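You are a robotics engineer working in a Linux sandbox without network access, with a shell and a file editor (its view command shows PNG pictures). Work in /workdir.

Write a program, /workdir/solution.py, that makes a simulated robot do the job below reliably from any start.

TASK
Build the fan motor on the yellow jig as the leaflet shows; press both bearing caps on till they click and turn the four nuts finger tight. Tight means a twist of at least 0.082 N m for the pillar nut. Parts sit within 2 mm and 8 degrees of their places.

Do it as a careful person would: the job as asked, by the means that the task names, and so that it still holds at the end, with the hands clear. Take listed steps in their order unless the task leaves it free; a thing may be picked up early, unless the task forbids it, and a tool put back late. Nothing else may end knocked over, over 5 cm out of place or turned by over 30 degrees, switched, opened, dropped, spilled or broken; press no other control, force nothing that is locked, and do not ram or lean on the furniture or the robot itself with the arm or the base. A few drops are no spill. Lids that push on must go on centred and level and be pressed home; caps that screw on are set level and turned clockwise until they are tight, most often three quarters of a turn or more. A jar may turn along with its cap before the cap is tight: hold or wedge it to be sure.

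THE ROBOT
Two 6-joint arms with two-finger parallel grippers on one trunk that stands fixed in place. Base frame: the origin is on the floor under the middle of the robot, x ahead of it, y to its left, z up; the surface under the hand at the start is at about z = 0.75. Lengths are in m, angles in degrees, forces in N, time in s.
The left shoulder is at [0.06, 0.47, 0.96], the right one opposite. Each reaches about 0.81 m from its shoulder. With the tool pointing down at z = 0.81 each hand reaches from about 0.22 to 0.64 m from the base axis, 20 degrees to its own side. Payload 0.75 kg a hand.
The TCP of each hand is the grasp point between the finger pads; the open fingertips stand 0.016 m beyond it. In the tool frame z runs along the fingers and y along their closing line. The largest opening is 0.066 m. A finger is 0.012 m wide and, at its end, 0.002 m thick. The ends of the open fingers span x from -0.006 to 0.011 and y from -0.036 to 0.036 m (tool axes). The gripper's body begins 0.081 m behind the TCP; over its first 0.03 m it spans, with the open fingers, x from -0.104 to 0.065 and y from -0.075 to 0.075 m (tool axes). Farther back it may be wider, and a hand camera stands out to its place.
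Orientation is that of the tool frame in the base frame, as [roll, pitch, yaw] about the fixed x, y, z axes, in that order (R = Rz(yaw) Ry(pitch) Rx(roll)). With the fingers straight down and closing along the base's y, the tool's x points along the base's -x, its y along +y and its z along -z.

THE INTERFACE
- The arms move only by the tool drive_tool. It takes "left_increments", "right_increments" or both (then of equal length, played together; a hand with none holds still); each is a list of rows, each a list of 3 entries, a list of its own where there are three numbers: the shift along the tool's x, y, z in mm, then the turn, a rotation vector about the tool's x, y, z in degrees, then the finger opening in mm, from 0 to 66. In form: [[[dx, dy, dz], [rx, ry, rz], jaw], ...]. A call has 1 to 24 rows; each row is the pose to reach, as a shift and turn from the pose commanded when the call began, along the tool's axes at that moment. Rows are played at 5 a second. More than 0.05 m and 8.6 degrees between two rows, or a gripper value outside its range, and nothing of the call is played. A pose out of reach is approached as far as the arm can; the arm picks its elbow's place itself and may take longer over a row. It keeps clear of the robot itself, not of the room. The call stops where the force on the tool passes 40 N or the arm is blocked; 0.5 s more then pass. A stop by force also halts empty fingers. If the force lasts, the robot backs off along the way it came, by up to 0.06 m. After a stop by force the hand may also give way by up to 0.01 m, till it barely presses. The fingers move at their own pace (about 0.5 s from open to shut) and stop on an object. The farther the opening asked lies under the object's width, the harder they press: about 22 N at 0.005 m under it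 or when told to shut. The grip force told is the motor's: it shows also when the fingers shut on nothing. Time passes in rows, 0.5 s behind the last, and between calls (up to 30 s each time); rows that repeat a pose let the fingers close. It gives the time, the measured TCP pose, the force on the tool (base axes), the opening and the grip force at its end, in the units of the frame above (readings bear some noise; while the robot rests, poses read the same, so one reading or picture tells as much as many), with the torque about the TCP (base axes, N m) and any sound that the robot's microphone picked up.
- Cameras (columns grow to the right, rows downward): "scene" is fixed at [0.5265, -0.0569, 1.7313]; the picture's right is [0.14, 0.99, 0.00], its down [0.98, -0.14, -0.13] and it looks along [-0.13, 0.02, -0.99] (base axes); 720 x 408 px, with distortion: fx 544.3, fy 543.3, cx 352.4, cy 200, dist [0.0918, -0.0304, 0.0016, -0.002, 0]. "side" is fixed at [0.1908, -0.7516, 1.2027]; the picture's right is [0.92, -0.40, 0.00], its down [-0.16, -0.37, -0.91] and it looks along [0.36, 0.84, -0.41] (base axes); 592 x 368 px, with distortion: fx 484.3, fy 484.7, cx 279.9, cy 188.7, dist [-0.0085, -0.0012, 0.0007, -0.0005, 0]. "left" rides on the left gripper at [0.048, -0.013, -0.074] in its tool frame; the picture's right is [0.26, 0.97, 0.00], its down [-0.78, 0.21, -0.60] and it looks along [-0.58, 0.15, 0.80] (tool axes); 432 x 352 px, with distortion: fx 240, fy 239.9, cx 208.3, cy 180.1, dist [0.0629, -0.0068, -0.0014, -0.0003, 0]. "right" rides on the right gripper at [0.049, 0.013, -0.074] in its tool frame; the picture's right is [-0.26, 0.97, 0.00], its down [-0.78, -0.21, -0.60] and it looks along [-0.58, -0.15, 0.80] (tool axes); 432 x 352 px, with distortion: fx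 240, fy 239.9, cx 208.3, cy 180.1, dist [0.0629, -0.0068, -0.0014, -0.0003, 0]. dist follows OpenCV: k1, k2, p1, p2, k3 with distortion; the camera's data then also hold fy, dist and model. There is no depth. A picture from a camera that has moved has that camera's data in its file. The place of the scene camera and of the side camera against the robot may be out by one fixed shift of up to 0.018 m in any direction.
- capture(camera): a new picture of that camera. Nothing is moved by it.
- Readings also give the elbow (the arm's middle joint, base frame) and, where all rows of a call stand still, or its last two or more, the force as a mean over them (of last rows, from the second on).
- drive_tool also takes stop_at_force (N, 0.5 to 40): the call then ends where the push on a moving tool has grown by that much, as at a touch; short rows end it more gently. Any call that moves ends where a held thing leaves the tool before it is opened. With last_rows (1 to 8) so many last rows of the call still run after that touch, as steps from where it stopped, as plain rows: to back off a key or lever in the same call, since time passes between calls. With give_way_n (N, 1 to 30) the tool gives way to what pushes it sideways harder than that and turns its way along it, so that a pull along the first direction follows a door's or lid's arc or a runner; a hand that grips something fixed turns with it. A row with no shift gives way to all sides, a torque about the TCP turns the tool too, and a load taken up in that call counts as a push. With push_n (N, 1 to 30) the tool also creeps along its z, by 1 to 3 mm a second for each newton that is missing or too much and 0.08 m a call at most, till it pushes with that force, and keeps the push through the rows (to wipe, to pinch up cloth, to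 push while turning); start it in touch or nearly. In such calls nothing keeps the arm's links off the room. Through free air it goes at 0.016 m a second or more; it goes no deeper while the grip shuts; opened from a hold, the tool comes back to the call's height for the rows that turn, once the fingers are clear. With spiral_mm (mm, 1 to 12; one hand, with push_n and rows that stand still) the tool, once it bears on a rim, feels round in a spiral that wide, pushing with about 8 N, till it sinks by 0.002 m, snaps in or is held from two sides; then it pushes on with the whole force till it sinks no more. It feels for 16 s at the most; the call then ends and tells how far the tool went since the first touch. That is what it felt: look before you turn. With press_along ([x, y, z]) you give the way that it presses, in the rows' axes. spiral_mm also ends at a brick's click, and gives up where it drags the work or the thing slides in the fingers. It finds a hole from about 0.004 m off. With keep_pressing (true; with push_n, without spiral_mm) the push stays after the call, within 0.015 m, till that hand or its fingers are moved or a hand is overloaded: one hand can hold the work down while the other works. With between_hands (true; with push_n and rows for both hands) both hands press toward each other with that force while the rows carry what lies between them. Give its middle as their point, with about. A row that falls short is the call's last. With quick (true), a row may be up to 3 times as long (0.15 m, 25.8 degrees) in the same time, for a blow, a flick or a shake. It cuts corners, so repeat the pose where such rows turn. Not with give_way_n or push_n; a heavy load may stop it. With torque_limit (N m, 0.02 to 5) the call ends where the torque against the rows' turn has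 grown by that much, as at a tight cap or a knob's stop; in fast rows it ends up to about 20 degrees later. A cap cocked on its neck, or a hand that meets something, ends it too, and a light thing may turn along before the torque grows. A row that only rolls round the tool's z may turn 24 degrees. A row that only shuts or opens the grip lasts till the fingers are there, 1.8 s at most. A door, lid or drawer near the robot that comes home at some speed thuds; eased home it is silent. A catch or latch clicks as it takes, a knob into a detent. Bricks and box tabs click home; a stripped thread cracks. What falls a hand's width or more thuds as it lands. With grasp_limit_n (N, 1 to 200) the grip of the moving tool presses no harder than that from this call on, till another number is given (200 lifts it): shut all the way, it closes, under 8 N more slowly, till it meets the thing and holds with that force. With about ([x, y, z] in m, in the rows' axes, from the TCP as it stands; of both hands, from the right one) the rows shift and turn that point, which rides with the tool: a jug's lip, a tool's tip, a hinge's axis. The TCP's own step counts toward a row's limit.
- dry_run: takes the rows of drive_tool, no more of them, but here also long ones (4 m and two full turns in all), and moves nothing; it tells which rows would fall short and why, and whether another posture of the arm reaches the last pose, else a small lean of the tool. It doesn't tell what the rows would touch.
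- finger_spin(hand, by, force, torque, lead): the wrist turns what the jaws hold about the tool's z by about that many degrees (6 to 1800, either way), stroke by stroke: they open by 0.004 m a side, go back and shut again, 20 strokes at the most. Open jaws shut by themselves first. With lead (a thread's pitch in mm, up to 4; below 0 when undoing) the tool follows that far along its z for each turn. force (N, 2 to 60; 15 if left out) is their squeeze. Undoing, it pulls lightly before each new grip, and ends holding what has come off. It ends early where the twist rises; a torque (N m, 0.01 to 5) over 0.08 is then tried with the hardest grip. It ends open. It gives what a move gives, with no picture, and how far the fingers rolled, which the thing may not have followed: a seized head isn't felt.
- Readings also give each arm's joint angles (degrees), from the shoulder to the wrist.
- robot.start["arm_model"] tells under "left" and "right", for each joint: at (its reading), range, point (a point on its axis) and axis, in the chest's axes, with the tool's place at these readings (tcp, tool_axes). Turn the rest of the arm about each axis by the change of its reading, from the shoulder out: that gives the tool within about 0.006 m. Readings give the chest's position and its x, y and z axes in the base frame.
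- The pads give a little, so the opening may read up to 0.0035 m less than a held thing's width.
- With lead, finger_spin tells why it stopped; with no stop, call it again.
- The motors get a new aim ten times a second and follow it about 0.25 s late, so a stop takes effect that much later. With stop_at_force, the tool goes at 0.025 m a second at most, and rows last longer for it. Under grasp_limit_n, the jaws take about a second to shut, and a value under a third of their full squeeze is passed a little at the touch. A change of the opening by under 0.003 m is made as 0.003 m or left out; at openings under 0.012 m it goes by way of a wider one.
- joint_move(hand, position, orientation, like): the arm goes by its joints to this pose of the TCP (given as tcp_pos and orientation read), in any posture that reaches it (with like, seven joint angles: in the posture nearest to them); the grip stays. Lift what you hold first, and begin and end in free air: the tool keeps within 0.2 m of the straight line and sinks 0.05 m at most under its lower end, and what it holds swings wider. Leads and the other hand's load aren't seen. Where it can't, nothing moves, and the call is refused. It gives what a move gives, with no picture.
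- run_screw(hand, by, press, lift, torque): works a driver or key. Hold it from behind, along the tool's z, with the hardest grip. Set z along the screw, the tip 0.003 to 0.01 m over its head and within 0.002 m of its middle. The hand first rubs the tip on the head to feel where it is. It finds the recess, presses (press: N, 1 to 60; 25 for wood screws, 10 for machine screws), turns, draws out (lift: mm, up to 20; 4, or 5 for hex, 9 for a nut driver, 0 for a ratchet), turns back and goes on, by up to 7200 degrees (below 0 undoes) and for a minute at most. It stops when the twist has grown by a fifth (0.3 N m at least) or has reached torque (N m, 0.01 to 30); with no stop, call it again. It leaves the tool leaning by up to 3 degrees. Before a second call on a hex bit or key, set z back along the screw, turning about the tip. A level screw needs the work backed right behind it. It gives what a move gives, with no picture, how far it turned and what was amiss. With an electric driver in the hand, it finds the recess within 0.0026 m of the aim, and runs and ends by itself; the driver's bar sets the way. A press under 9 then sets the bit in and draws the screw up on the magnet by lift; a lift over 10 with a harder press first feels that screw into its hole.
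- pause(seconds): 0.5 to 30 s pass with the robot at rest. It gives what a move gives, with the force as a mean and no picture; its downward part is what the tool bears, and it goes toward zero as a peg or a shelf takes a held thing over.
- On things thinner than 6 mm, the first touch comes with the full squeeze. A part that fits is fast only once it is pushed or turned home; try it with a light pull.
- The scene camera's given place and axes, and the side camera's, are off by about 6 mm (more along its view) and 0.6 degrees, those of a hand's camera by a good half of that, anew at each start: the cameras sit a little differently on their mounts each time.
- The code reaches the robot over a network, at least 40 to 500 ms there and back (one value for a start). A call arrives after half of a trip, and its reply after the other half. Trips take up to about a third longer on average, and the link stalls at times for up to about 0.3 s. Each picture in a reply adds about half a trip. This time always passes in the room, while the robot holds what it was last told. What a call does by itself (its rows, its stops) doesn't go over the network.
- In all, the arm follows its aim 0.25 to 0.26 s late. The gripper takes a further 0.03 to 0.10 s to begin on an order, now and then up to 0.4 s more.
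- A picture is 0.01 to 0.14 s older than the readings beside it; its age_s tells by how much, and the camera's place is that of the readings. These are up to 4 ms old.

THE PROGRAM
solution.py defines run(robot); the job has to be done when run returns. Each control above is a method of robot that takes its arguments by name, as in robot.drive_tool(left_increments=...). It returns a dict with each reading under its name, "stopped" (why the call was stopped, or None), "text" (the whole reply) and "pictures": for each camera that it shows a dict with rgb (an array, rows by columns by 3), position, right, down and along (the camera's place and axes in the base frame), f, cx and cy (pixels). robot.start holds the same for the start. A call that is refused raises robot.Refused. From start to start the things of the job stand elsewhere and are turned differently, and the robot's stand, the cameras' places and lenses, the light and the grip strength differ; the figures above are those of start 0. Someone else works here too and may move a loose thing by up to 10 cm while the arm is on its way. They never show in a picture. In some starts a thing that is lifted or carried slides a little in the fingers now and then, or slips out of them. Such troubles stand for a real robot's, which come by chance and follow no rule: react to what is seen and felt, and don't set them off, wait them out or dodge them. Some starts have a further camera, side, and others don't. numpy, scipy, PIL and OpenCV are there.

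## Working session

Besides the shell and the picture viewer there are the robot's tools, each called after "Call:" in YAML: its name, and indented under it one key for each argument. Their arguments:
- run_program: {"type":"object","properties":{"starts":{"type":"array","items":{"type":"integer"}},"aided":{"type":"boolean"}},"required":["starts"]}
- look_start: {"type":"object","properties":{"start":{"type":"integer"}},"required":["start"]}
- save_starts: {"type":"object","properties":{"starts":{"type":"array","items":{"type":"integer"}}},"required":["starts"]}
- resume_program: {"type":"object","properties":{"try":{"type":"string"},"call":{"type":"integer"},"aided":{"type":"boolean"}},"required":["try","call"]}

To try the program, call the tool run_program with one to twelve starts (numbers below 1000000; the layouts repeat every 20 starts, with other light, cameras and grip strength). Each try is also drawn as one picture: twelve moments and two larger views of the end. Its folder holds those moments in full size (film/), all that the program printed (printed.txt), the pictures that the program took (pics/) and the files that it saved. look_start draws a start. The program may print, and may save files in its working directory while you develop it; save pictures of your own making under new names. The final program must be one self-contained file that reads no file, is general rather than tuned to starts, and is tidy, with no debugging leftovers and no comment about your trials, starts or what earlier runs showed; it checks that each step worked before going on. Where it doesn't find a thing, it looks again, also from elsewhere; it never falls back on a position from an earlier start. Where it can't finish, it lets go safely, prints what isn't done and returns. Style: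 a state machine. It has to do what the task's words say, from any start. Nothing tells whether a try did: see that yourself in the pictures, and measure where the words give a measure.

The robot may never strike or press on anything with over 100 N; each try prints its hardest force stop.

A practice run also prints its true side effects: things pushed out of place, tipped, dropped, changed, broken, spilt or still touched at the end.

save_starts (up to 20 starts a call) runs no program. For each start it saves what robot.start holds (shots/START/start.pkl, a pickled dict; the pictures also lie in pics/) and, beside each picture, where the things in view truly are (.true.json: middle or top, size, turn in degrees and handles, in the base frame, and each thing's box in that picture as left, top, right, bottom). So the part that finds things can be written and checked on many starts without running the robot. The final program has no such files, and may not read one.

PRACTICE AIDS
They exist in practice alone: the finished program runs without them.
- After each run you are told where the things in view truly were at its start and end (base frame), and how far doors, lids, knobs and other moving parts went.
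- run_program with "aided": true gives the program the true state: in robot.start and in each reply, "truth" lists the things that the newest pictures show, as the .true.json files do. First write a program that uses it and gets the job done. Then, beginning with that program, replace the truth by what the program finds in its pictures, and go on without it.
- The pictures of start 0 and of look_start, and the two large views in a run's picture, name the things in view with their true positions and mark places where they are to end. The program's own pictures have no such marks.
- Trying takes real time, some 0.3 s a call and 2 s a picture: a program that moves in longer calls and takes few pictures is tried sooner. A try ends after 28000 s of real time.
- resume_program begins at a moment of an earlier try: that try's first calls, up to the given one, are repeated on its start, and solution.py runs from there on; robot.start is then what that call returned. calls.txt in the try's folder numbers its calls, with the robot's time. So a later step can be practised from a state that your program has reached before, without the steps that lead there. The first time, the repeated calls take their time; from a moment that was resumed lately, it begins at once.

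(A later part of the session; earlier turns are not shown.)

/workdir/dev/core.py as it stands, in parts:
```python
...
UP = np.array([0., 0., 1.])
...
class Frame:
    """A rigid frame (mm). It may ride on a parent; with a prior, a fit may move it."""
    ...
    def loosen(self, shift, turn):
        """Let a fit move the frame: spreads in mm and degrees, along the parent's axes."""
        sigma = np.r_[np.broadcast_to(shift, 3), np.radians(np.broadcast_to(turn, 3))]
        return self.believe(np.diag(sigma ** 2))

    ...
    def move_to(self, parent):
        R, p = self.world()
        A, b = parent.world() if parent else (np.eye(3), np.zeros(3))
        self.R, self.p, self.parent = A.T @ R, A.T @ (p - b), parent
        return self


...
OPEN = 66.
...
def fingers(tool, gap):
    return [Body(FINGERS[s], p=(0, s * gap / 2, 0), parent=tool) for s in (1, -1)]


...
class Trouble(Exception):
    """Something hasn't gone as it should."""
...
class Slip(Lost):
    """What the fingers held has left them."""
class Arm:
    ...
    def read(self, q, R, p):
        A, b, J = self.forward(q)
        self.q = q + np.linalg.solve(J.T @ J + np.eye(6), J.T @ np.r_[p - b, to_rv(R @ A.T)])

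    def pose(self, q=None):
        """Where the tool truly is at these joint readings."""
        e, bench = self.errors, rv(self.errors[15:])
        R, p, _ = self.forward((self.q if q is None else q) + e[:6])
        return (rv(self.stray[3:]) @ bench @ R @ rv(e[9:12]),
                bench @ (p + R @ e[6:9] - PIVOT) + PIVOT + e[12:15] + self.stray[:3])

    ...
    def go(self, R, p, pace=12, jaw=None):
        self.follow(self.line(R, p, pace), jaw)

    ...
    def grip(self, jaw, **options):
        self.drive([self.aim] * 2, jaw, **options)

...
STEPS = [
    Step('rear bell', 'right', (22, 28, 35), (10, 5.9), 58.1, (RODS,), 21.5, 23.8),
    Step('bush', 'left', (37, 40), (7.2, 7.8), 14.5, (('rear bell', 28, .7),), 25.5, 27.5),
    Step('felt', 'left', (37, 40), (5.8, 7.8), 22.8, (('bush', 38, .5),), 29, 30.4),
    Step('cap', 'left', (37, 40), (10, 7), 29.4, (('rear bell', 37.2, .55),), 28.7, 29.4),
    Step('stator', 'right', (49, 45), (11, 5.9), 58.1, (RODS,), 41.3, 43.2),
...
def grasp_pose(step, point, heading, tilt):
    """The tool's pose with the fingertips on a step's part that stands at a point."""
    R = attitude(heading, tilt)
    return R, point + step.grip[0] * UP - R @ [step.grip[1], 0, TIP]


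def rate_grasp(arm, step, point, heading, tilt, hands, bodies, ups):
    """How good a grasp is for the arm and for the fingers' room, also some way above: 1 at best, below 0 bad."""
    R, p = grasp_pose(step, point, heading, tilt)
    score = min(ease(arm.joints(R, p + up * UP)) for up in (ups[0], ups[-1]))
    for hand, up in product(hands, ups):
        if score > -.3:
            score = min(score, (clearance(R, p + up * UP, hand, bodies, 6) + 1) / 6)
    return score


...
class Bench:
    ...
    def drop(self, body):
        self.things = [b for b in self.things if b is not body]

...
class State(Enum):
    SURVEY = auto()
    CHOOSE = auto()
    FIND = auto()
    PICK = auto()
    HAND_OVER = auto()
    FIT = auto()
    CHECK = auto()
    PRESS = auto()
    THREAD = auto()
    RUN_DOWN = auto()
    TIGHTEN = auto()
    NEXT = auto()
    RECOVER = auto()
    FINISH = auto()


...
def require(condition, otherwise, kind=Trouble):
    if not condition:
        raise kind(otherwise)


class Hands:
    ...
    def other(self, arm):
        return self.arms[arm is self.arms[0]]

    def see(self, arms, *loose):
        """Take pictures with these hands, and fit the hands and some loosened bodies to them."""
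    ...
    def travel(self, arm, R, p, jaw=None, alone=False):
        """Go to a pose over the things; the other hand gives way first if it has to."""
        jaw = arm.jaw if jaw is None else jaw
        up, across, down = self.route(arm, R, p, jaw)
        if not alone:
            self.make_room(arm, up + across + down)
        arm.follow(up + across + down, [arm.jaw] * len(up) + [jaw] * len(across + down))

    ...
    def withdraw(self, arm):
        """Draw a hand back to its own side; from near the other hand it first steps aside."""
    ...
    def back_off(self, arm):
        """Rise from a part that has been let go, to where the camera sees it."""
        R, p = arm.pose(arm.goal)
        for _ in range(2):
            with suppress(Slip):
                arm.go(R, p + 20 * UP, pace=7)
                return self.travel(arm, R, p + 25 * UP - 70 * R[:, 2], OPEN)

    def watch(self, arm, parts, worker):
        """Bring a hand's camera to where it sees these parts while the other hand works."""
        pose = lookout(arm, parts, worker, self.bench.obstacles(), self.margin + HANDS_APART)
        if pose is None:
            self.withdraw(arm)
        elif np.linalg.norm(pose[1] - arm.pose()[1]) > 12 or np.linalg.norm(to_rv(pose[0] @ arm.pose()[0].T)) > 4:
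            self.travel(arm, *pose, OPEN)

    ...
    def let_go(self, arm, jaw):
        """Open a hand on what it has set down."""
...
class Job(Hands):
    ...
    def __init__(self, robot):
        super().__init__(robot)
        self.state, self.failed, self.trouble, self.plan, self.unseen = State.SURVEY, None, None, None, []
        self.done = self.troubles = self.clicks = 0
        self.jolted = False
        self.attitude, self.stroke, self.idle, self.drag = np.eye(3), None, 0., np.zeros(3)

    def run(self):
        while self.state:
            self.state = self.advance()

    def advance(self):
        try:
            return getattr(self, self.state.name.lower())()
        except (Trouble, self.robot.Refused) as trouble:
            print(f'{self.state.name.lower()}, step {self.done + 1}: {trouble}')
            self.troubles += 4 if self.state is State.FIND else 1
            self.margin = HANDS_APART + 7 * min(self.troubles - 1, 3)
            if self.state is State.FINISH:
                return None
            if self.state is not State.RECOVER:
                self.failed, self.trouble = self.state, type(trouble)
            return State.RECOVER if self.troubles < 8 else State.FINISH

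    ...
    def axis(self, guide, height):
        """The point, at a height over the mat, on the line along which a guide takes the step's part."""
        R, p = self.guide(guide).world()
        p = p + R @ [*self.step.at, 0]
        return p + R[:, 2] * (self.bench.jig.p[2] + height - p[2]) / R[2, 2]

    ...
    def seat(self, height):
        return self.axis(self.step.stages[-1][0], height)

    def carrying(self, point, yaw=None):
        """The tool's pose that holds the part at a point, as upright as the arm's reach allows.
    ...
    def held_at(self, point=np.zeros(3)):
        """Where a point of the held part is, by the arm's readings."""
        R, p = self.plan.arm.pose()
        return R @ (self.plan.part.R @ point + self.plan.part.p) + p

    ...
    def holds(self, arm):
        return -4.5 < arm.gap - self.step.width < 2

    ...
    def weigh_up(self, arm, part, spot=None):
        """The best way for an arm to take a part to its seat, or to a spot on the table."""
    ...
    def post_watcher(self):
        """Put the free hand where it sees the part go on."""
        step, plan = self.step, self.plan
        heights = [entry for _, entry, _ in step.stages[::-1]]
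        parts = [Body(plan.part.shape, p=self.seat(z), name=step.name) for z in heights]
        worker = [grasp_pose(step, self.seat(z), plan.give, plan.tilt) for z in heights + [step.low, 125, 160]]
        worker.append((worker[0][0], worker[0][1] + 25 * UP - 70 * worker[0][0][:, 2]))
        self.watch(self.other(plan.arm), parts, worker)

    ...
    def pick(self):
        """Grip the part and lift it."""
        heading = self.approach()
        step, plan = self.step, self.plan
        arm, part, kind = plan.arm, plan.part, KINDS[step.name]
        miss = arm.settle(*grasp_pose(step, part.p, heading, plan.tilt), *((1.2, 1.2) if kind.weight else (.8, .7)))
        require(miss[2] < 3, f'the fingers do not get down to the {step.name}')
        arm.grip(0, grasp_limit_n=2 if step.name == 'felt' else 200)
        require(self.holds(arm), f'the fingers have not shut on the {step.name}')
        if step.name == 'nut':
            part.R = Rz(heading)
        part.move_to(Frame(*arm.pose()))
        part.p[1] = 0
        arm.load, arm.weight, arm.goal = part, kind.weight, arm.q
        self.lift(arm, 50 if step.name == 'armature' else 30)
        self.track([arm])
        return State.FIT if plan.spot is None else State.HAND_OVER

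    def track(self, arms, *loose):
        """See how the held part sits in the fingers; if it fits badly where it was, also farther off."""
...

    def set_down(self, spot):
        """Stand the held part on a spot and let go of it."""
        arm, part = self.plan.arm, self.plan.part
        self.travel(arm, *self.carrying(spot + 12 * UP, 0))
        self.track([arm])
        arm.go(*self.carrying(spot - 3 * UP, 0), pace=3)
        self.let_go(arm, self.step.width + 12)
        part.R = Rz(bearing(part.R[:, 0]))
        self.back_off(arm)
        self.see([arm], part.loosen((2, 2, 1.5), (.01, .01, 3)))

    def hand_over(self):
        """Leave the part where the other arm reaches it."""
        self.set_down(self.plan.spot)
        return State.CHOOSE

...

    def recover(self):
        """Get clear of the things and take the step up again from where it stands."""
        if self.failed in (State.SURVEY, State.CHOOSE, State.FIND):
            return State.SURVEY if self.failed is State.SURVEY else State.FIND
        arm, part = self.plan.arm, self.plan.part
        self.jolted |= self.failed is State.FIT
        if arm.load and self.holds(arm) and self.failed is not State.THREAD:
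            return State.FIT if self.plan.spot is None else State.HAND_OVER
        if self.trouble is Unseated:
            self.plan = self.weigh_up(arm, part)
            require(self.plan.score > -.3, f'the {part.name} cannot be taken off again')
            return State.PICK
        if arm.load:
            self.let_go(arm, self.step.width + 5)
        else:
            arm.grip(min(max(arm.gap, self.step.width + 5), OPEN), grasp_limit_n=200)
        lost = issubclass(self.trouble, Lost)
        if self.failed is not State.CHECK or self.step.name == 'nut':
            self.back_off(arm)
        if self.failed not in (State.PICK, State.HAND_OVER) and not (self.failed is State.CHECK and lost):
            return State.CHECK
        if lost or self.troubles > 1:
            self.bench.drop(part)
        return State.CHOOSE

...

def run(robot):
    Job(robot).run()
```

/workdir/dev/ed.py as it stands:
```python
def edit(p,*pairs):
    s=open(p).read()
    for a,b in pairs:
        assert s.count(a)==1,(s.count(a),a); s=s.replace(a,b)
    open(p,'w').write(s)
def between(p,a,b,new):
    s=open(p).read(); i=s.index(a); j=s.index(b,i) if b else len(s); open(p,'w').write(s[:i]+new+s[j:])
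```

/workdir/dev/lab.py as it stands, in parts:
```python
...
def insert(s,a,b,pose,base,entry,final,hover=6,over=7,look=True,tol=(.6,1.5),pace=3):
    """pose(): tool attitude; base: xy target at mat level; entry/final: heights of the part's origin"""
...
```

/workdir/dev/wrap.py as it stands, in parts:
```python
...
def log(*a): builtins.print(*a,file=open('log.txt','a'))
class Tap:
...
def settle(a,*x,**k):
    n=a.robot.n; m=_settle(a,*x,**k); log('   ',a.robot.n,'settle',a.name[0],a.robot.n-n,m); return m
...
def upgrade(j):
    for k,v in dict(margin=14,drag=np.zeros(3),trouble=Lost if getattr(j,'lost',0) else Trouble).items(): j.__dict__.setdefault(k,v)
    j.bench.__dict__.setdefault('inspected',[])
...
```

```bash
cd /workdir && mkdir -p dev/old8 && cp src/*.py dev/old8/ && cat > /tmp/e1.py <<'E'
exec(open('dev/ed.py').read())
edit('src/e_plan.py',
('''def rate_grasp(arm''','''def backed_off(R, p):
    """The pose from which a hand's camera sees what its fingers held at this pose."""
    return R, p + 25 * UP - 70 * R[:, 2]


def rate_grasp(arm'''))
edit('src/g_job.py',
('''    RECOVER = auto()
''','''    RECOVER = auto()
    GIVE_UP = auto()
'''),
('''return self.travel(arm, R, p + 25 * UP - 70 * R[:, 2], OPEN)''','''return self.travel(arm, *backed_off(R, p), OPEN)'''),
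('''        worker.append((worker[0][0], worker[0][1] + 25 * UP - 70 * worker[0][0][:, 2]))
        self.watch(self.other(plan.arm), parts, worker)''','''        self.watch(self.other(plan.arm), parts, worker + [backed_off(*worker[0])])'''),
('''        self.jolted = False
        self.attitude''','''        self.source, self.jolted = None, False
        self.attitude'''),
('''        except (Trouble, self.robot.Refused) as trouble:''','''        except (Trouble, ValueError, self.robot.Refused) as trouble:'''),
('''            if self.state is State.FINISH:
                return None
''','''            if self.state in (State.GIVE_UP, State.FINISH):
                return State.FINISH if self.state is State.GIVE_UP else None
'''),
('''State.RECOVER if self.troubles < 8 else State.FINISH''','''State.RECOVER if self.troubles < 8 else State.GIVE_UP'''),
('''        part.move_to(Frame(*arm.pose()))
''','''        self.source = arm.pose()
        part.move_to(Frame(*self.source))
'''),
('''    def set_down(self, spot):
        """Stand the held part on a spot and let go of it."""
        arm, part = self.plan.arm, self.plan.part
''','''    def hand_over(self):
        """Stand the held part where the other arm reaches it."""
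        arm, part, spot = self.plan.arm, self.plan.part, self.plan.spot
'''),
('''        self.see([arm], part.loosen((2, 2, 1.5), (.01, .01, 3)))

    def hand_over(self):
        """Leave the part where the other arm reaches it."""
        self.set_down(self.plan.spot)
''','''        self.see([arm], part.loosen((2, 2, 1.5), (.01, .01, 3)))
'''),
)
s=open('src/g_job.py').read()
i=s.index('    def recover(self):'); k=s.index('def run(robot):')
s=s[:i]+'''    def still_carries(self):
        """Whether, after some trouble, the hand still has the part and is free to move it."""
        return self.plan.arm.load and self.holds(self.plan.arm) and self.failed is not State.THREAD

    def release(self):
        """Open the working hand a little, whatever is between its fingers."""
        arm = self.plan.arm
        if arm.load:
            self.let_go(arm, self.step.width + 5)
        else:
            arm.grip(min(max(arm.gap, self.step.width + 5), OPEN), grasp_limit_n=200)

    def recover(self):
        """Get clear of the things and take the step up again from where it stands.
        A part that has left the fingers over its seat may well have gone on; anywhere else it has to be found."""
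        if self.failed in (State.SURVEY, State.CHOOSE, State.FIND):
            return State.SURVEY if self.failed is State.SURVEY else State.FIND
        step, plan = self.step, self.plan
        self.jolted |= self.failed is State.FIT
        if self.still_carries():
            return State.FIT if plan.spot is None else State.HAND_OVER
        if self.trouble is Unseated:
            self.plan = self.weigh_up(plan.arm, plan.part)
            require(self.plan.score > -.3, f'the {step.name} cannot be taken off again')
            return State.PICK
        if plan.arm.load and np.hypot(*(self.held_at() - self.seat(step.rest))[:2]) > 25:
            self.failed, self.trouble = State.PICK, Slip
        self.release()
        if self.failed is not State.CHECK or step.name == 'nut':
            self.back_off(plan.arm)
        lost = issubclass(self.trouble, Lost)
        if self.failed in (State.PICK, State.HAND_OVER) or (self.failed is State.CHECK and lost):
            if lost or self.troubles > 1:
                self.bench.drop(plan.part)
            return State.CHOOSE
        if step.name != 'nut':
            self.travel(plan.arm, *backed_off(*grasp_pose(step, self.seat(step.low), plan.give, plan.tilt)), OPEN)
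        return State.CHECK

    def give_up(self):
        """Put what is held back where it was taken from, and let go."""
        if self.plan:
            arm = self.plan.arm
            if self.still_carries():
                R, p = self.source
                self.travel(arm, R, p + 35 * UP)
                arm.go(R, p + UP, pace=4)
            self.release()
            self.back_off(arm)
        return State.FINISH

    def finish(self):
        """Tell what isn't done and draw the hands back."""
        print('not done:', ', '.join(step.name for step in STEPS[self.done:]) or 'nothing')
        for arm in self.arms:
            if self.bench and not arm.load:
                self.withdraw(arm)


'''+s[k:]
open('src/g_job.py','w').write(s)
E
python3 /tmp/e1.py && python3 build.py && sed -i 's/dict(margin=14,/dict(source=None,margin=14,/' dev/wrap.py && grep -n "set_down\|table_spot" src/*.py && python3 -c "
import sys; sys.path.insert(0,'dev'); import wrap; print('ok')"; awk 'length>120' dev/core.py | wc -l; cat dev/drop.py | head -40
```

```text
src/g_job.py:378:    def table_spot(self):
src/g_job.py:403:            spot = self.table_spot()
ok
0
from wrap import *
def scatter(robot,seed,order):
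    rng=np.random.default_rng(seed); j=Dev(Tap(robot)); j.survey(); b=j.bench
    for d in order:
        try:
            j.done=d; st=j.step
            parts=b.loose(st.name); arm0=j.arms[st.hand=='right']
            plans=[j.weigh_up(a,p,np.array([356,0,750.])) for a in j.arms for p in parts]
            j.plan=max(plans,key=lambda p:min(p.score,.5)+.1*(p.arm is arm0)-np.linalg.norm(p.part.p-p.arm.shoulder)/5000)
            j.pick(); arm,part=j.plan.arm,j.plan.part
            table=rng.random()<.25 or st.name=='rear bell'
            R,p=j.carrying(np.array([356,-100*arm.side,790.]) if table else j.axis('jig',112 if d<5 else 156),0)
            up,ac,dn=j.route(arm,R,p,0); path=up+ac; j.make_room(arm,[arm.pose(q) for q in path])
            k=int((rng.uniform(.8,1) if table else rng.uniform(.15,.75))*len(path)); path=path[:k+3]
            log('DROP',st.name,arm.pose(path[k])[1]-b.jig.p)
            arm.load=None; arm.weight=0; b.drop(part)
            try: arm.follow(path+[path[-1]]*3,[0]*k+[min(st.width+12,66)]*(len(path)+3-k),grasp_limit_n=200)
            except Slip: pass
        except Exception as e: log('fail',d,repr(e)); j.plan.arm.load=None
    V=[]
    for place in SEARCH_PLACES:
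        try: j.look_round(*place); V.append(j.see(j.arms))
        except Exception as e: log('fail',place,repr(e))
    j.last=None; pickle.dump((j,V),open('drop.pkl','wb')); print('END',j.robot.n)
```

```bash
cd /workdir && cat > dev/force.py <<'E'
from wrap import *
def test(robot):
    s=int(os.getcwd().split('start')[-1])
    mode,at={153:('none',3),154:('give',0),155:('give',1),156:('low',2),157:('high',1),158:('give',4),160:('give',5),161:('low',3)}[s]
    class F(Dev):
        used=False
        def enter(j,guide,entry,tol):
            if j.done==at and not j.used:
                j.used=True; arm=j.plan.arm
                if mode=='give': j.troubles=7; raise Trouble('forced')
                if mode=='low':
                    part=j.plan.part; nose=min(part.shape.slabs[:,5].min(),0)*UP
                    for _ in range(2):
                        arm.settle(*j.carrying(j.axis(guide,entry+2)),tol,1.5,part.R@nose+part.p); j.track(j.arms)
                if mode in('low','high'):
                    arm.grip(j.step.width+6,grasp_limit_n=200); raise Slip('forced')
            return super().enter(guide,entry,tol)
    globals()['F']=F; F.__qualname__='F'
    j=F(Tap(robot)); j.until=at+1
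    try: j.run()
    except Exception: log(traceback.format_exc()); builtins.print(traceback.format_exc()[-700:])
    builtins.print('END',j.robot.n,j.robot.clock,'done',j.done)
E
cat > solution.py <<'E'
import sys; sys.path.insert(0,'/workdir/dev')
from force import test
def run(robot): test(robot)
E
```

```text
(no output)
```

Call:
run_program:
  starts: [153,154,155,156,157,158,160,161]

```text
start 153: the program ran to its end; ended at 325 s after 193 calls; force stops 0; side effects: none; picture: runs/058_start153/film.png
truly, at the start (base frame, m): rear end bell middle [0.475, 0.075, 0.768], turned -90.0 degrees; front end bell middle [0.475, -0.195, 0.769], turned -90.0 degrees; stator middle [0.585, 0.075, 0.778], turned -90.0 degrees; armature middle [0.595, 0.165, 0.825], turned -90.0 degrees; nylon spacer middle [0.595, 0.215, 0.764], turned -90.0 degrees; shaft bush middle [0.455, 0.155, 0.763], turned -90.0 degrees; felt ring middle [0.455, 0.208, 0.762], turned -90.0 degrees; shaft bush middle [0.455, -0.275, 0.763], turned -90.0 degrees; felt ring middle [0.455, -0.328, 0.762], turned -90.0 degrees; fibre washer middle [0.57, -0.175, 0.769], turned -90.0 degrees; fibre washer middle [0.57, -0.223, 0.769], turned -90.0 degrees; fibre washer middle [0.57, -0.271, 0.769], turned -90.0 degrees; fibre washer middle [0.57, -0.319, 0.769], turned -90.0 degrees; bearing cap middle [0.515, 0.175, 0.764], turned -90.0 degrees; bearing cap middle [0.515, -0.295, 0.764], turned -90.0 degrees; pillar nut middle [0.62, -0.175, 0.769], turned -90.0 degrees
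truly, at the end (base frame, m): rear end bell middle [0.52, -0.06, 0.792], turned -90.0 degrees; front end bell middle [0.475, -0.195, 0.769], turned -90.0 degrees; stator middle [0.585, 0.075, 0.778], turned -90.0 degrees; armature middle [0.595, 0.165, 0.825], turned -90.0 degrees; nylon spacer middle [0.595, 0.215, 0.764], turned -90.0 degrees; shaft bush middle [0.521, -0.06, 0.791], turned -70.0 degrees; felt ring middle [0.521, -0.06, 0.792], turned -60.0 degrees; shaft bush middle [0.455, -0.275, 0.763], turned -90.0 degrees; felt ring middle [0.455, -0.328, 0.762], turned -90.0 degrees; fibre washer middle [0.57, -0.175, 0.769], turned -90.0 degrees; fibre washer middle [0.57, -0.223, 0.769], turned -90.0 degrees; fibre washer middle [0.57, -0.271, 0.769], turned -90.0 degrees; fibre washer middle [0.57, -0.319, 0.769], turned -90.0 degrees; bearing cap middle [0.52, -0.06, 0.793], turned -135.0 degrees; bearing cap middle [0.515, -0.295, 0.764], turned -90.0 degrees; pillar nut middle [0.62, -0.175, 0.769], turned -90.0 degrees
fit, step 1: the right arm stopped short: stopped in row 6 (right hand): the held thing left the tool; the commanded pose is now the measured one
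END 193 324.3 done 4

start 154: the program ran to its end; ended at 123 s after 60 calls; force stops 0; side effects: none; picture: runs/058_start154/film.png
truly, at the start (base frame, m): rear end bell middle [0.475, 0.075, 0.768], turned -90.0 degrees; front end bell middle [0.475, -0.195, 0.769], turned -90.0 degrees; stator middle [0.585, 0.075, 0.778], turned -90.0 degrees; armature middle [0.595, 0.165, 0.825], turned -90.0 degrees; nylon spacer middle [0.595, 0.215, 0.764], turned -90.0 degrees; shaft bush middle [0.455, 0.155, 0.763], turned -90.0 degrees; felt ring middle [0.455, 0.208, 0.762], turned -90.0 degrees; shaft bush middle [0.455, -0.275, 0.763], turned -90.0 degrees; felt ring middle [0.455, -0.328, 0.762], turned -90.0 degrees; fibre washer middle [0.57, -0.175, 0.769], turned -90.0 degrees; fibre washer middle [0.57, -0.223, 0.769], turned -90.0 degrees; fibre washer middle [0.57, -0.271, 0.769], turned -90.0 degrees; fibre washer middle [0.57, -0.319, 0.769], turned -90.0 degrees; bearing cap middle [0.515, 0.175, 0.764], turned -90.0 degrees; bearing cap middle [0.515, -0.295, 0.764], turned -90.0 degrees; pillar nut middle [0.62, -0.175, 0.769], turned -90.0 degrees
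truly, at the end (base frame, m): rear end bell middle [0.367, -0.005, 0.76], turned -90.0 degrees; front end bell middle [0.475, -0.195, 0.769], turned -90.0 degrees; stator middle [0.585, 0.075, 0.778], turned -90.0 degrees; armature middle [0.595, 0.165, 0.825], turned -90.0 degrees; nylon spacer middle [0.595, 0.215, 0.764], turned -90.0 degrees; shaft bush middle [0.455, 0.155, 0.763], turned -90.0 degrees; felt ring middle [0.455, 0.208, 0.762], turned -90.0 degrees; shaft bush middle [0.455, -0.275, 0.763], turned -90.0 degrees; felt ring middle [0.455, -0.328, 0.762], turned -90.0 degrees; fibre washer middle [0.57, -0.175, 0.769], turned -90.0 degrees; fibre washer middle [0.57, -0.223, 0.769], turned -90.0 degrees; fibre washer middle [0.57, -0.271, 0.769], turned -90.0 degrees; fibre washer middle [0.57, -0.319, 0.769], turned -90.0 degrees; bearing cap middle [0.515, 0.175, 0.764], turned -90.0 degrees; bearing cap middle [0.515, -0.295, 0.764], turned -90.0 degrees; pillar nut middle [0.62, -0.175, 0.769], turned -90.0 degrees
fit, step 1: forced
not done: rear bell, bush, felt, cap, stator, armature, spacer, front bell, bush, felt, cap, washer, washer, washer, washer, nut, nut, nut, nut
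END 60 122.9 done 0

start 155: the program ran to its end; ended at 156 s after 91 calls; force stops 0; side effects: none; picture: runs/058_start155/film.png
truly, at the start (base frame, m): rear end bell middle [0.475, 0.075, 0.768], turned -90.0 degrees; front end bell middle [0.475, -0.195, 0.769], turned -90.0 degrees; stator middle [0.585, 0.075, 0.778], turned -90.0 degrees; armature middle [0.595, 0.165, 0.825], turned -90.0 degrees; nylon spacer middle [0.595, 0.215, 0.764], turned -90.0 degrees; shaft bush middle [0.455, 0.155, 0.763], turned -90.0 degrees; felt ring middle [0.455, 0.208, 0.762], turned -90.0 degrees; shaft bush middle [0.455, -0.275, 0.763], turned -90.0 degrees; felt ring middle [0.455, -0.328, 0.762], turned -90.0 degrees; fibre washer middle [0.57, -0.175, 0.769], turned -90.0 degrees; fibre washer middle [0.57, -0.223, 0.769], turned -90.0 degrees; fibre washer middle [0.57, -0.271, 0.769], turned -90.0 degrees; fibre washer middle [0.57, -0.319, 0.769], turned -90.0 degrees; bearing cap middle [0.515, 0.175, 0.764], turned -90.0 degrees; bearing cap middle [0.515, -0.295, 0.764], turned -90.0 degrees; pillar nut middle [0.62, -0.175, 0.769], turned -90.0 degrees
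truly, at the end (base frame, m): rear end bell middle [0.521, -0.06, 0.792], turned -90.0 degrees; front end bell middle [0.475, -0.195, 0.769], turned -90.0 degrees; stator middle [0.585, 0.075, 0.778], turned -90.0 degrees; armature middle [0.595, 0.165, 0.825], turned -90.0 degrees; nylon spacer middle [0.595, 0.215, 0.764], turned -90.0 degrees; shaft bush middle [0.455, 0.157, 0.763], turned -89.0 degrees; felt ring middle [0.455, 0.208, 0.762], turned -90.0 degrees; shaft bush middle [0.455, -0.275, 0.763], turned -90.0 degrees; felt ring middle [0.455, -0.328, 0.762], turned -90.0 degrees; fibre washer middle [0.57, -0.175, 0.769], turned -90.0 degrees; fibre washer middle [0.57, -0.223, 0.769], turned -90.0 degrees; fibre washer middle [0.57, -0.271, 0.769], turned -90.0 degrees; fibre washer middle [0.57, -0.319, 0.769], turned -90.0 degrees; bearing cap middle [0.515, 0.175, 0.764], turned -90.0 degrees; bearing cap middle [0.515, -0.295, 0.764], turned -90.0 degrees; pillar nut middle [0.62, -0.175, 0.769], turned -90.0 degrees
fit, step 2: forced
not done: bush, felt, cap, stator, armature, spacer, front bell, bush, felt, cap, washer, washer, washer, washer, nut, nut, nut, nut
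END 91 155.6 done 1

start 156: the program ran to its end; ended at 221 s after 145 calls; force stops 0; side effects: none; picture: runs/058_start156/film.png
truly, at the start (base frame, m): rear end bell middle [0.475, 0.075, 0.768], turned -90.0 degrees; front end bell middle [0.475, -0.195, 0.769], turned -90.0 degrees; stator middle [0.585, 0.075, 0.778], turned -90.0 degrees; armature middle [0.595, 0.165, 0.825], turned -90.0 degrees; nylon spacer middle [0.595, 0.215, 0.764], turned -90.0 degrees; shaft bush middle [0.455, 0.155, 0.763], turned -90.0 degrees; felt ring middle [0.455, 0.208, 0.762], turned -90.0 degrees; shaft bush middle [0.455, -0.275, 0.763], turned -90.0 degrees; felt ring middle [0.455, -0.328, 0.762], turned -90.0 degrees; fibre washer middle [0.57, -0.175, 0.769], turned -90.0 degrees; fibre washer middle [0.57, -0.223, 0.769], turned -90.0 degrees; fibre washer middle [0.57, -0.271, 0.769], turned -90.0 degrees; fibre washer middle [0.57, -0.319, 0.769], turned -90.0 degrees; bearing cap middle [0.515, 0.175, 0.764], turned -90.0 degrees; bearing cap middle [0.515, -0.295, 0.764], turned -90.0 degrees; pillar nut middle [0.62, -0.175, 0.769], turned -90.0 degrees
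truly, at the end (base frame, m): rear end bell middle [0.521, -0.06, 0.792], turned -90.0 degrees; front end bell middle [0.475, -0.195, 0.769], turned -90.0 degrees; stator middle [0.585, 0.075, 0.778], turned -90.0 degrees; armature middle [0.595, 0.165, 0.825], turned -90.0 degrees; nylon spacer middle [0.595, 0.215, 0.764], turned -90.0 degrees; shaft bush middle [0.52, -0.06, 0.791], turned -72.0 degrees; felt ring middle [0.52, -0.06, 0.792], turned -66.0 degrees; shaft bush middle [0.455, -0.275, 0.763], turned -90.0 degrees; felt ring middle [0.455, -0.328, 0.762], turned -90.0 degrees; fibre washer middle [0.57, -0.175, 0.769], turned -90.0 degrees; fibre washer middle [0.57, -0.223, 0.769], turned -90.0 degrees; fibre washer middle [0.57, -0.271, 0.769], turned -90.0 degrees; fibre washer middle [0.57, -0.319, 0.769], turned -90.0 degrees; bearing cap middle [0.515, 0.175, 0.764], turned -90.0 degrees; bearing cap middle [0.515, -0.295, 0.764], turned -90.0 degrees; pillar nut middle [0.62, -0.175, 0.769], turned -90.0 degrees
fit, step 3: forced
END 145 220.2 done 3

start 157: the program ran to its end; ended at 280 s after 171 calls; force stops 0; side effects: none; picture: runs/058_start157/film.png
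truly, at the start (base frame, m): rear end bell middle [0.475, 0.075, 0.768], turned -90.0 degrees; front end bell middle [0.475, -0.195, 0.769], turned -90.0 degrees; stator middle [0.585, 0.075, 0.778], turned -90.0 degrees; armature middle [0.595, 0.165, 0.825], turned -90.0 degrees; nylon spacer middle [0.595, 0.215, 0.764], turned -90.0 degrees; shaft bush middle [0.455, 0.155, 0.763], turned -90.0 degrees; felt ring middle [0.455, 0.208, 0.762], turned -90.0 degrees; shaft bush middle [0.455, -0.275, 0.763], turned -90.0 degrees; felt ring middle [0.455, -0.328, 0.762], turned -90.0 degrees; fibre washer middle [0.57, -0.175, 0.769], turned -90.0 degrees; fibre washer middle [0.57, -0.223, 0.769], turned -90.0 degrees; fibre washer middle [0.57, -0.271, 0.769], turned -90.0 degrees; fibre washer middle [0.57, -0.319, 0.769], turned -90.0 degrees; bearing cap middle [0.515, 0.175, 0.764], turned -90.0 degrees; bearing cap middle [0.515, -0.295, 0.764], turned -90.0 degrees; pillar nut middle [0.62, -0.175, 0.769], turned -90.0 degrees
truly, at the end (base frame, m): rear end bell middle [0.521, -0.06, 0.792], turned -92.0 degrees; front end bell middle [0.475, -0.195, 0.769], turned -90.0 degrees; stator middle [0.585, 0.075, 0.778], turned -90.0 degrees; armature middle [0.595, 0.165, 0.825], turned -90.0 degrees; nylon spacer middle [0.595, 0.215, 0.764], turned -90.0 degrees; shaft bush middle [0.503, -0.064, 0.791], turned -54.0 degrees; felt ring middle [0.455, 0.208, 0.762], turned -90.0 degrees; shaft bush middle [0.521, -0.059, 0.791], turned -92.0 degrees; felt ring middle [0.455, -0.328, 0.762], turned -90.0 degrees; fibre washer middle [0.57, -0.175, 0.769], turned -90.0 degrees; fibre washer middle [0.57, -0.223, 0.769], turned -90.0 degrees; fibre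 washer middle [0.57, -0.271, 0.769], turned -90.0 degrees; fibre washer middle [0.57, -0.319, 0.769], turned -90.0 degrees; bearing cap middle [0.515, 0.175, 0.764], turned -90.0 degrees; bearing cap middle [0.515, -0.295, 0.764], turned -90.0 degrees; pillar nut middle [0.62, -0.175, 0.769], turned -90.0 degrees
fit, step 2: forced
check, step 2: the bush is not seen in its place
END 171 279.2 done 2

start 158: the program ran to its end; ended at 338 s after 238 calls; force stops 0; side effects: none; picture: runs/058_start158/film.png
truly, at the start (base frame, m): rear end bell middle [0.475, 0.075, 0.768], turned -90.0 degrees; front end bell middle [0.475, -0.195, 0.769], turned -90.0 degrees; stator middle [0.585, 0.075, 0.778], turned -90.0 degrees; armature middle [0.595, 0.165, 0.825], turned -90.0 degrees; nylon spacer middle [0.595, 0.215, 0.764], turned -90.0 degrees; shaft bush middle [0.455, 0.155, 0.763], turned -90.0 degrees; felt ring middle [0.455, 0.208, 0.762], turned -90.0 degrees; shaft bush middle [0.455, -0.275, 0.763], turned -90.0 degrees; felt ring middle [0.455, -0.328, 0.762], turned -90.0 degrees; fibre washer middle [0.57, -0.175, 0.769], turned -90.0 degrees; fibre washer middle [0.57, -0.223, 0.769], turned -90.0 degrees; fibre washer middle [0.57, -0.271, 0.769], turned -90.0 degrees; fibre washer middle [0.57, -0.319, 0.769], turned -90.0 degrees; bearing cap middle [0.515, 0.175, 0.764], turned -90.0 degrees; bearing cap middle [0.515, -0.295, 0.764], turned -90.0 degrees; pillar nut middle [0.62, -0.175, 0.769], turned -90.0 degrees
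truly, at the end (base frame, m): rear end bell middle [0.521, -0.059, 0.792], turned -90.0 degrees; front end bell middle [0.475, -0.195, 0.769], turned -90.0 degrees; stator middle [0.368, -0.002, 0.768], turned -89.0 degrees; armature middle [0.595, 0.165, 0.825], turned -90.0 degrees; nylon spacer middle [0.595, 0.215, 0.764], turned -90.0 degrees; shaft bush middle [0.522, -0.059, 0.791], turned -135.0 degrees; felt ring middle [0.521, -0.059, 0.792], turned -63.0 degrees; shaft bush middle [0.455, -0.275, 0.763], turned -90.0 degrees; felt ring middle [0.455, -0.328, 0.762], turned -90.0 degrees; fibre washer middle [0.57, -0.175, 0.769], turned -90.0 degrees; fibre washer middle [0.57, -0.223, 0.769], turned -90.0 degrees; fibre washer middle [0.57, -0.271, 0.769], turned -90.0 degrees; fibre washer middle [0.57, -0.319, 0.769], turned -90.0 degrees; bearing cap middle [0.521, -0.059, 0.793], turned -66.0 degrees; bearing cap middle [0.515, -0.295, 0.764], turned -90.0 degrees; pillar nut middle [0.62, -0.175, 0.769], turned -90.0 degrees
fit, step 5: forced
not done: stator, armature, spacer, front bell, bush, felt, cap, washer, washer, washer, washer, nut, nut, nut, nut
END 238 338.3 done 4

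start 160: the program ran to its end; ended at 429 s after 256 calls; force stops 0; side effects: none; picture: runs/058_start160/film.png
truly, at the start (base frame, m): rear end bell middle [0.475, 0.075, 0.768], turned -90.0 degrees; front end bell middle [0.475, -0.195, 0.769], turned -90.0 degrees; stator middle [0.585, 0.075, 0.778], turned -90.0 degrees; armature middle [0.595, 0.165, 0.825], turned -90.0 degrees; nylon spacer middle [0.595, 0.215, 0.764], turned -90.0 degrees; shaft bush middle [0.455, 0.155, 0.763], turned -90.0 degrees; felt ring middle [0.455, 0.208, 0.762], turned -90.0 degrees; shaft bush middle [0.455, -0.275, 0.763], turned -90.0 degrees; felt ring middle [0.455, -0.328, 0.762], turned -90.0 degrees; fibre washer middle [0.57, -0.175, 0.769], turned -90.0 degrees; fibre washer middle [0.57, -0.223, 0.769], turned -90.0 degrees; fibre washer middle [0.57, -0.271, 0.769], turned -90.0 degrees; fibre washer middle [0.57, -0.319, 0.769], turned -90.0 degrees; bearing cap middle [0.515, 0.175, 0.764], turned -90.0 degrees; bearing cap middle [0.515, -0.295, 0.764], turned -90.0 degrees; pillar nut middle [0.62, -0.175, 0.769], turned -90.0 degrees
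truly, at the end (base frame, m): rear end bell middle [0.52, -0.06, 0.792], turned -90.0 degrees; front end bell middle [0.475, -0.195, 0.769], turned -90.0 degrees; stator middle [0.521, -0.059, 0.812], turned -91.0 degrees; armature middle [0.595, 0.166, 0.825], turned -91.0 degrees; nylon spacer middle [0.595, 0.215, 0.764], turned -90.0 degrees; shaft bush middle [0.521, -0.06, 0.791], turned -135.0 degrees; felt ring middle [0.521, -0.06, 0.792], turned -143.0 degrees; shaft bush middle [0.455, -0.275, 0.763], turned -90.0 degrees; felt ring middle [0.455, -0.328, 0.762], turned -90.0 degrees; fibre washer middle [0.57, -0.175, 0.769], turned -90.0 degrees; fibre washer middle [0.57, -0.223, 0.769], turned -90.0 degrees; fibre washer middle [0.57, -0.271, 0.769], turned -90.0 degrees; fibre washer middle [0.57, -0.319, 0.769], turned -90.0 degrees; bearing cap middle [0.52, -0.06, 0.793], turned -61.0 degrees; bearing cap middle [0.515, -0.295, 0.764], turned -90.0 degrees; pillar nut middle [0.62, -0.175, 0.769], turned -90.0 degrees
fit, step 6: forced
not done: armature, spacer, front bell, bush, felt, cap, washer, washer, washer, washer, nut, nut, nut, nut
END 256 429.1 done 5

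start 161: the program ran to its end; ended at 247 s after 163 calls; force stops 0; side effects: none; picture: runs/058_start161/film.png
truly, at the start (base frame, m): rear end bell middle [0.475, 0.075, 0.768], turned -90.0 degrees; front end bell middle [0.475, -0.195, 0.769], turned -90.0 degrees; stator middle [0.585, 0.075, 0.778], turned -90.0 degrees; armature middle [0.595, 0.165, 0.825], turned -90.0 degrees; nylon spacer middle [0.595, 0.215, 0.764], turned -90.0 degrees; shaft bush middle [0.455, 0.155, 0.763], turned -90.0 degrees; felt ring middle [0.455, 0.208, 0.762], turned -90.0 degrees; shaft bush middle [0.455, -0.275, 0.763], turned -90.0 degrees; felt ring middle [0.455, -0.328, 0.762], turned -90.0 degrees; fibre washer middle [0.57, -0.175, 0.769], turned -90.0 degrees; fibre washer middle [0.57, -0.223, 0.769], turned -90.0 degrees; fibre washer middle [0.57, -0.271, 0.769], turned -90.0 degrees; fibre washer middle [0.57, -0.319, 0.769], turned -90.0 degrees; bearing cap middle [0.515, 0.175, 0.764], turned -90.0 degrees; bearing cap middle [0.515, -0.295, 0.764], turned -90.0 degrees; pillar nut middle [0.62, -0.175, 0.769], turned -90.0 degrees
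truly, at the end (base frame, m): rear end bell middle [0.52, -0.059, 0.792], turned -90.0 degrees; front end bell middle [0.475, -0.195, 0.769], turned -90.0 degrees; stator middle [0.585, 0.075, 0.778], turned -90.0 degrees; armature middle [0.595, 0.165, 0.825], turned -90.0 degrees; nylon spacer middle [0.595, 0.215, 0.764], turned -90.0 degrees; shaft bush middle [0.52, -0.059, 0.791], turned -135.0 degrees; felt ring middle [0.52, -0.059, 0.792], turned -66.0 degrees; shaft bush middle [0.455, -0.275, 0.763], turned -90.0 degrees; felt ring middle [0.455, -0.328, 0.762], turned -90.0 degrees; fibre washer middle [0.57, -0.175, 0.769], turned -90.0 degrees; fibre washer middle [0.57, -0.223, 0.769], turned -90.0 degrees; fibre washer middle [0.57, -0.271, 0.769], turned -90.0 degrees; fibre washer middle [0.57, -0.319, 0.769], turned -90.0 degrees; bearing cap middle [0.52, -0.059, 0.793], turned -63.0 degrees; bearing cap middle [0.515, -0.295, 0.764], turned -90.0 degrees; pillar nut middle [0.62, -0.175, 0.769], turned -90.0 degrees
fit, step 4: forced
END 163 247.2 done 4
```

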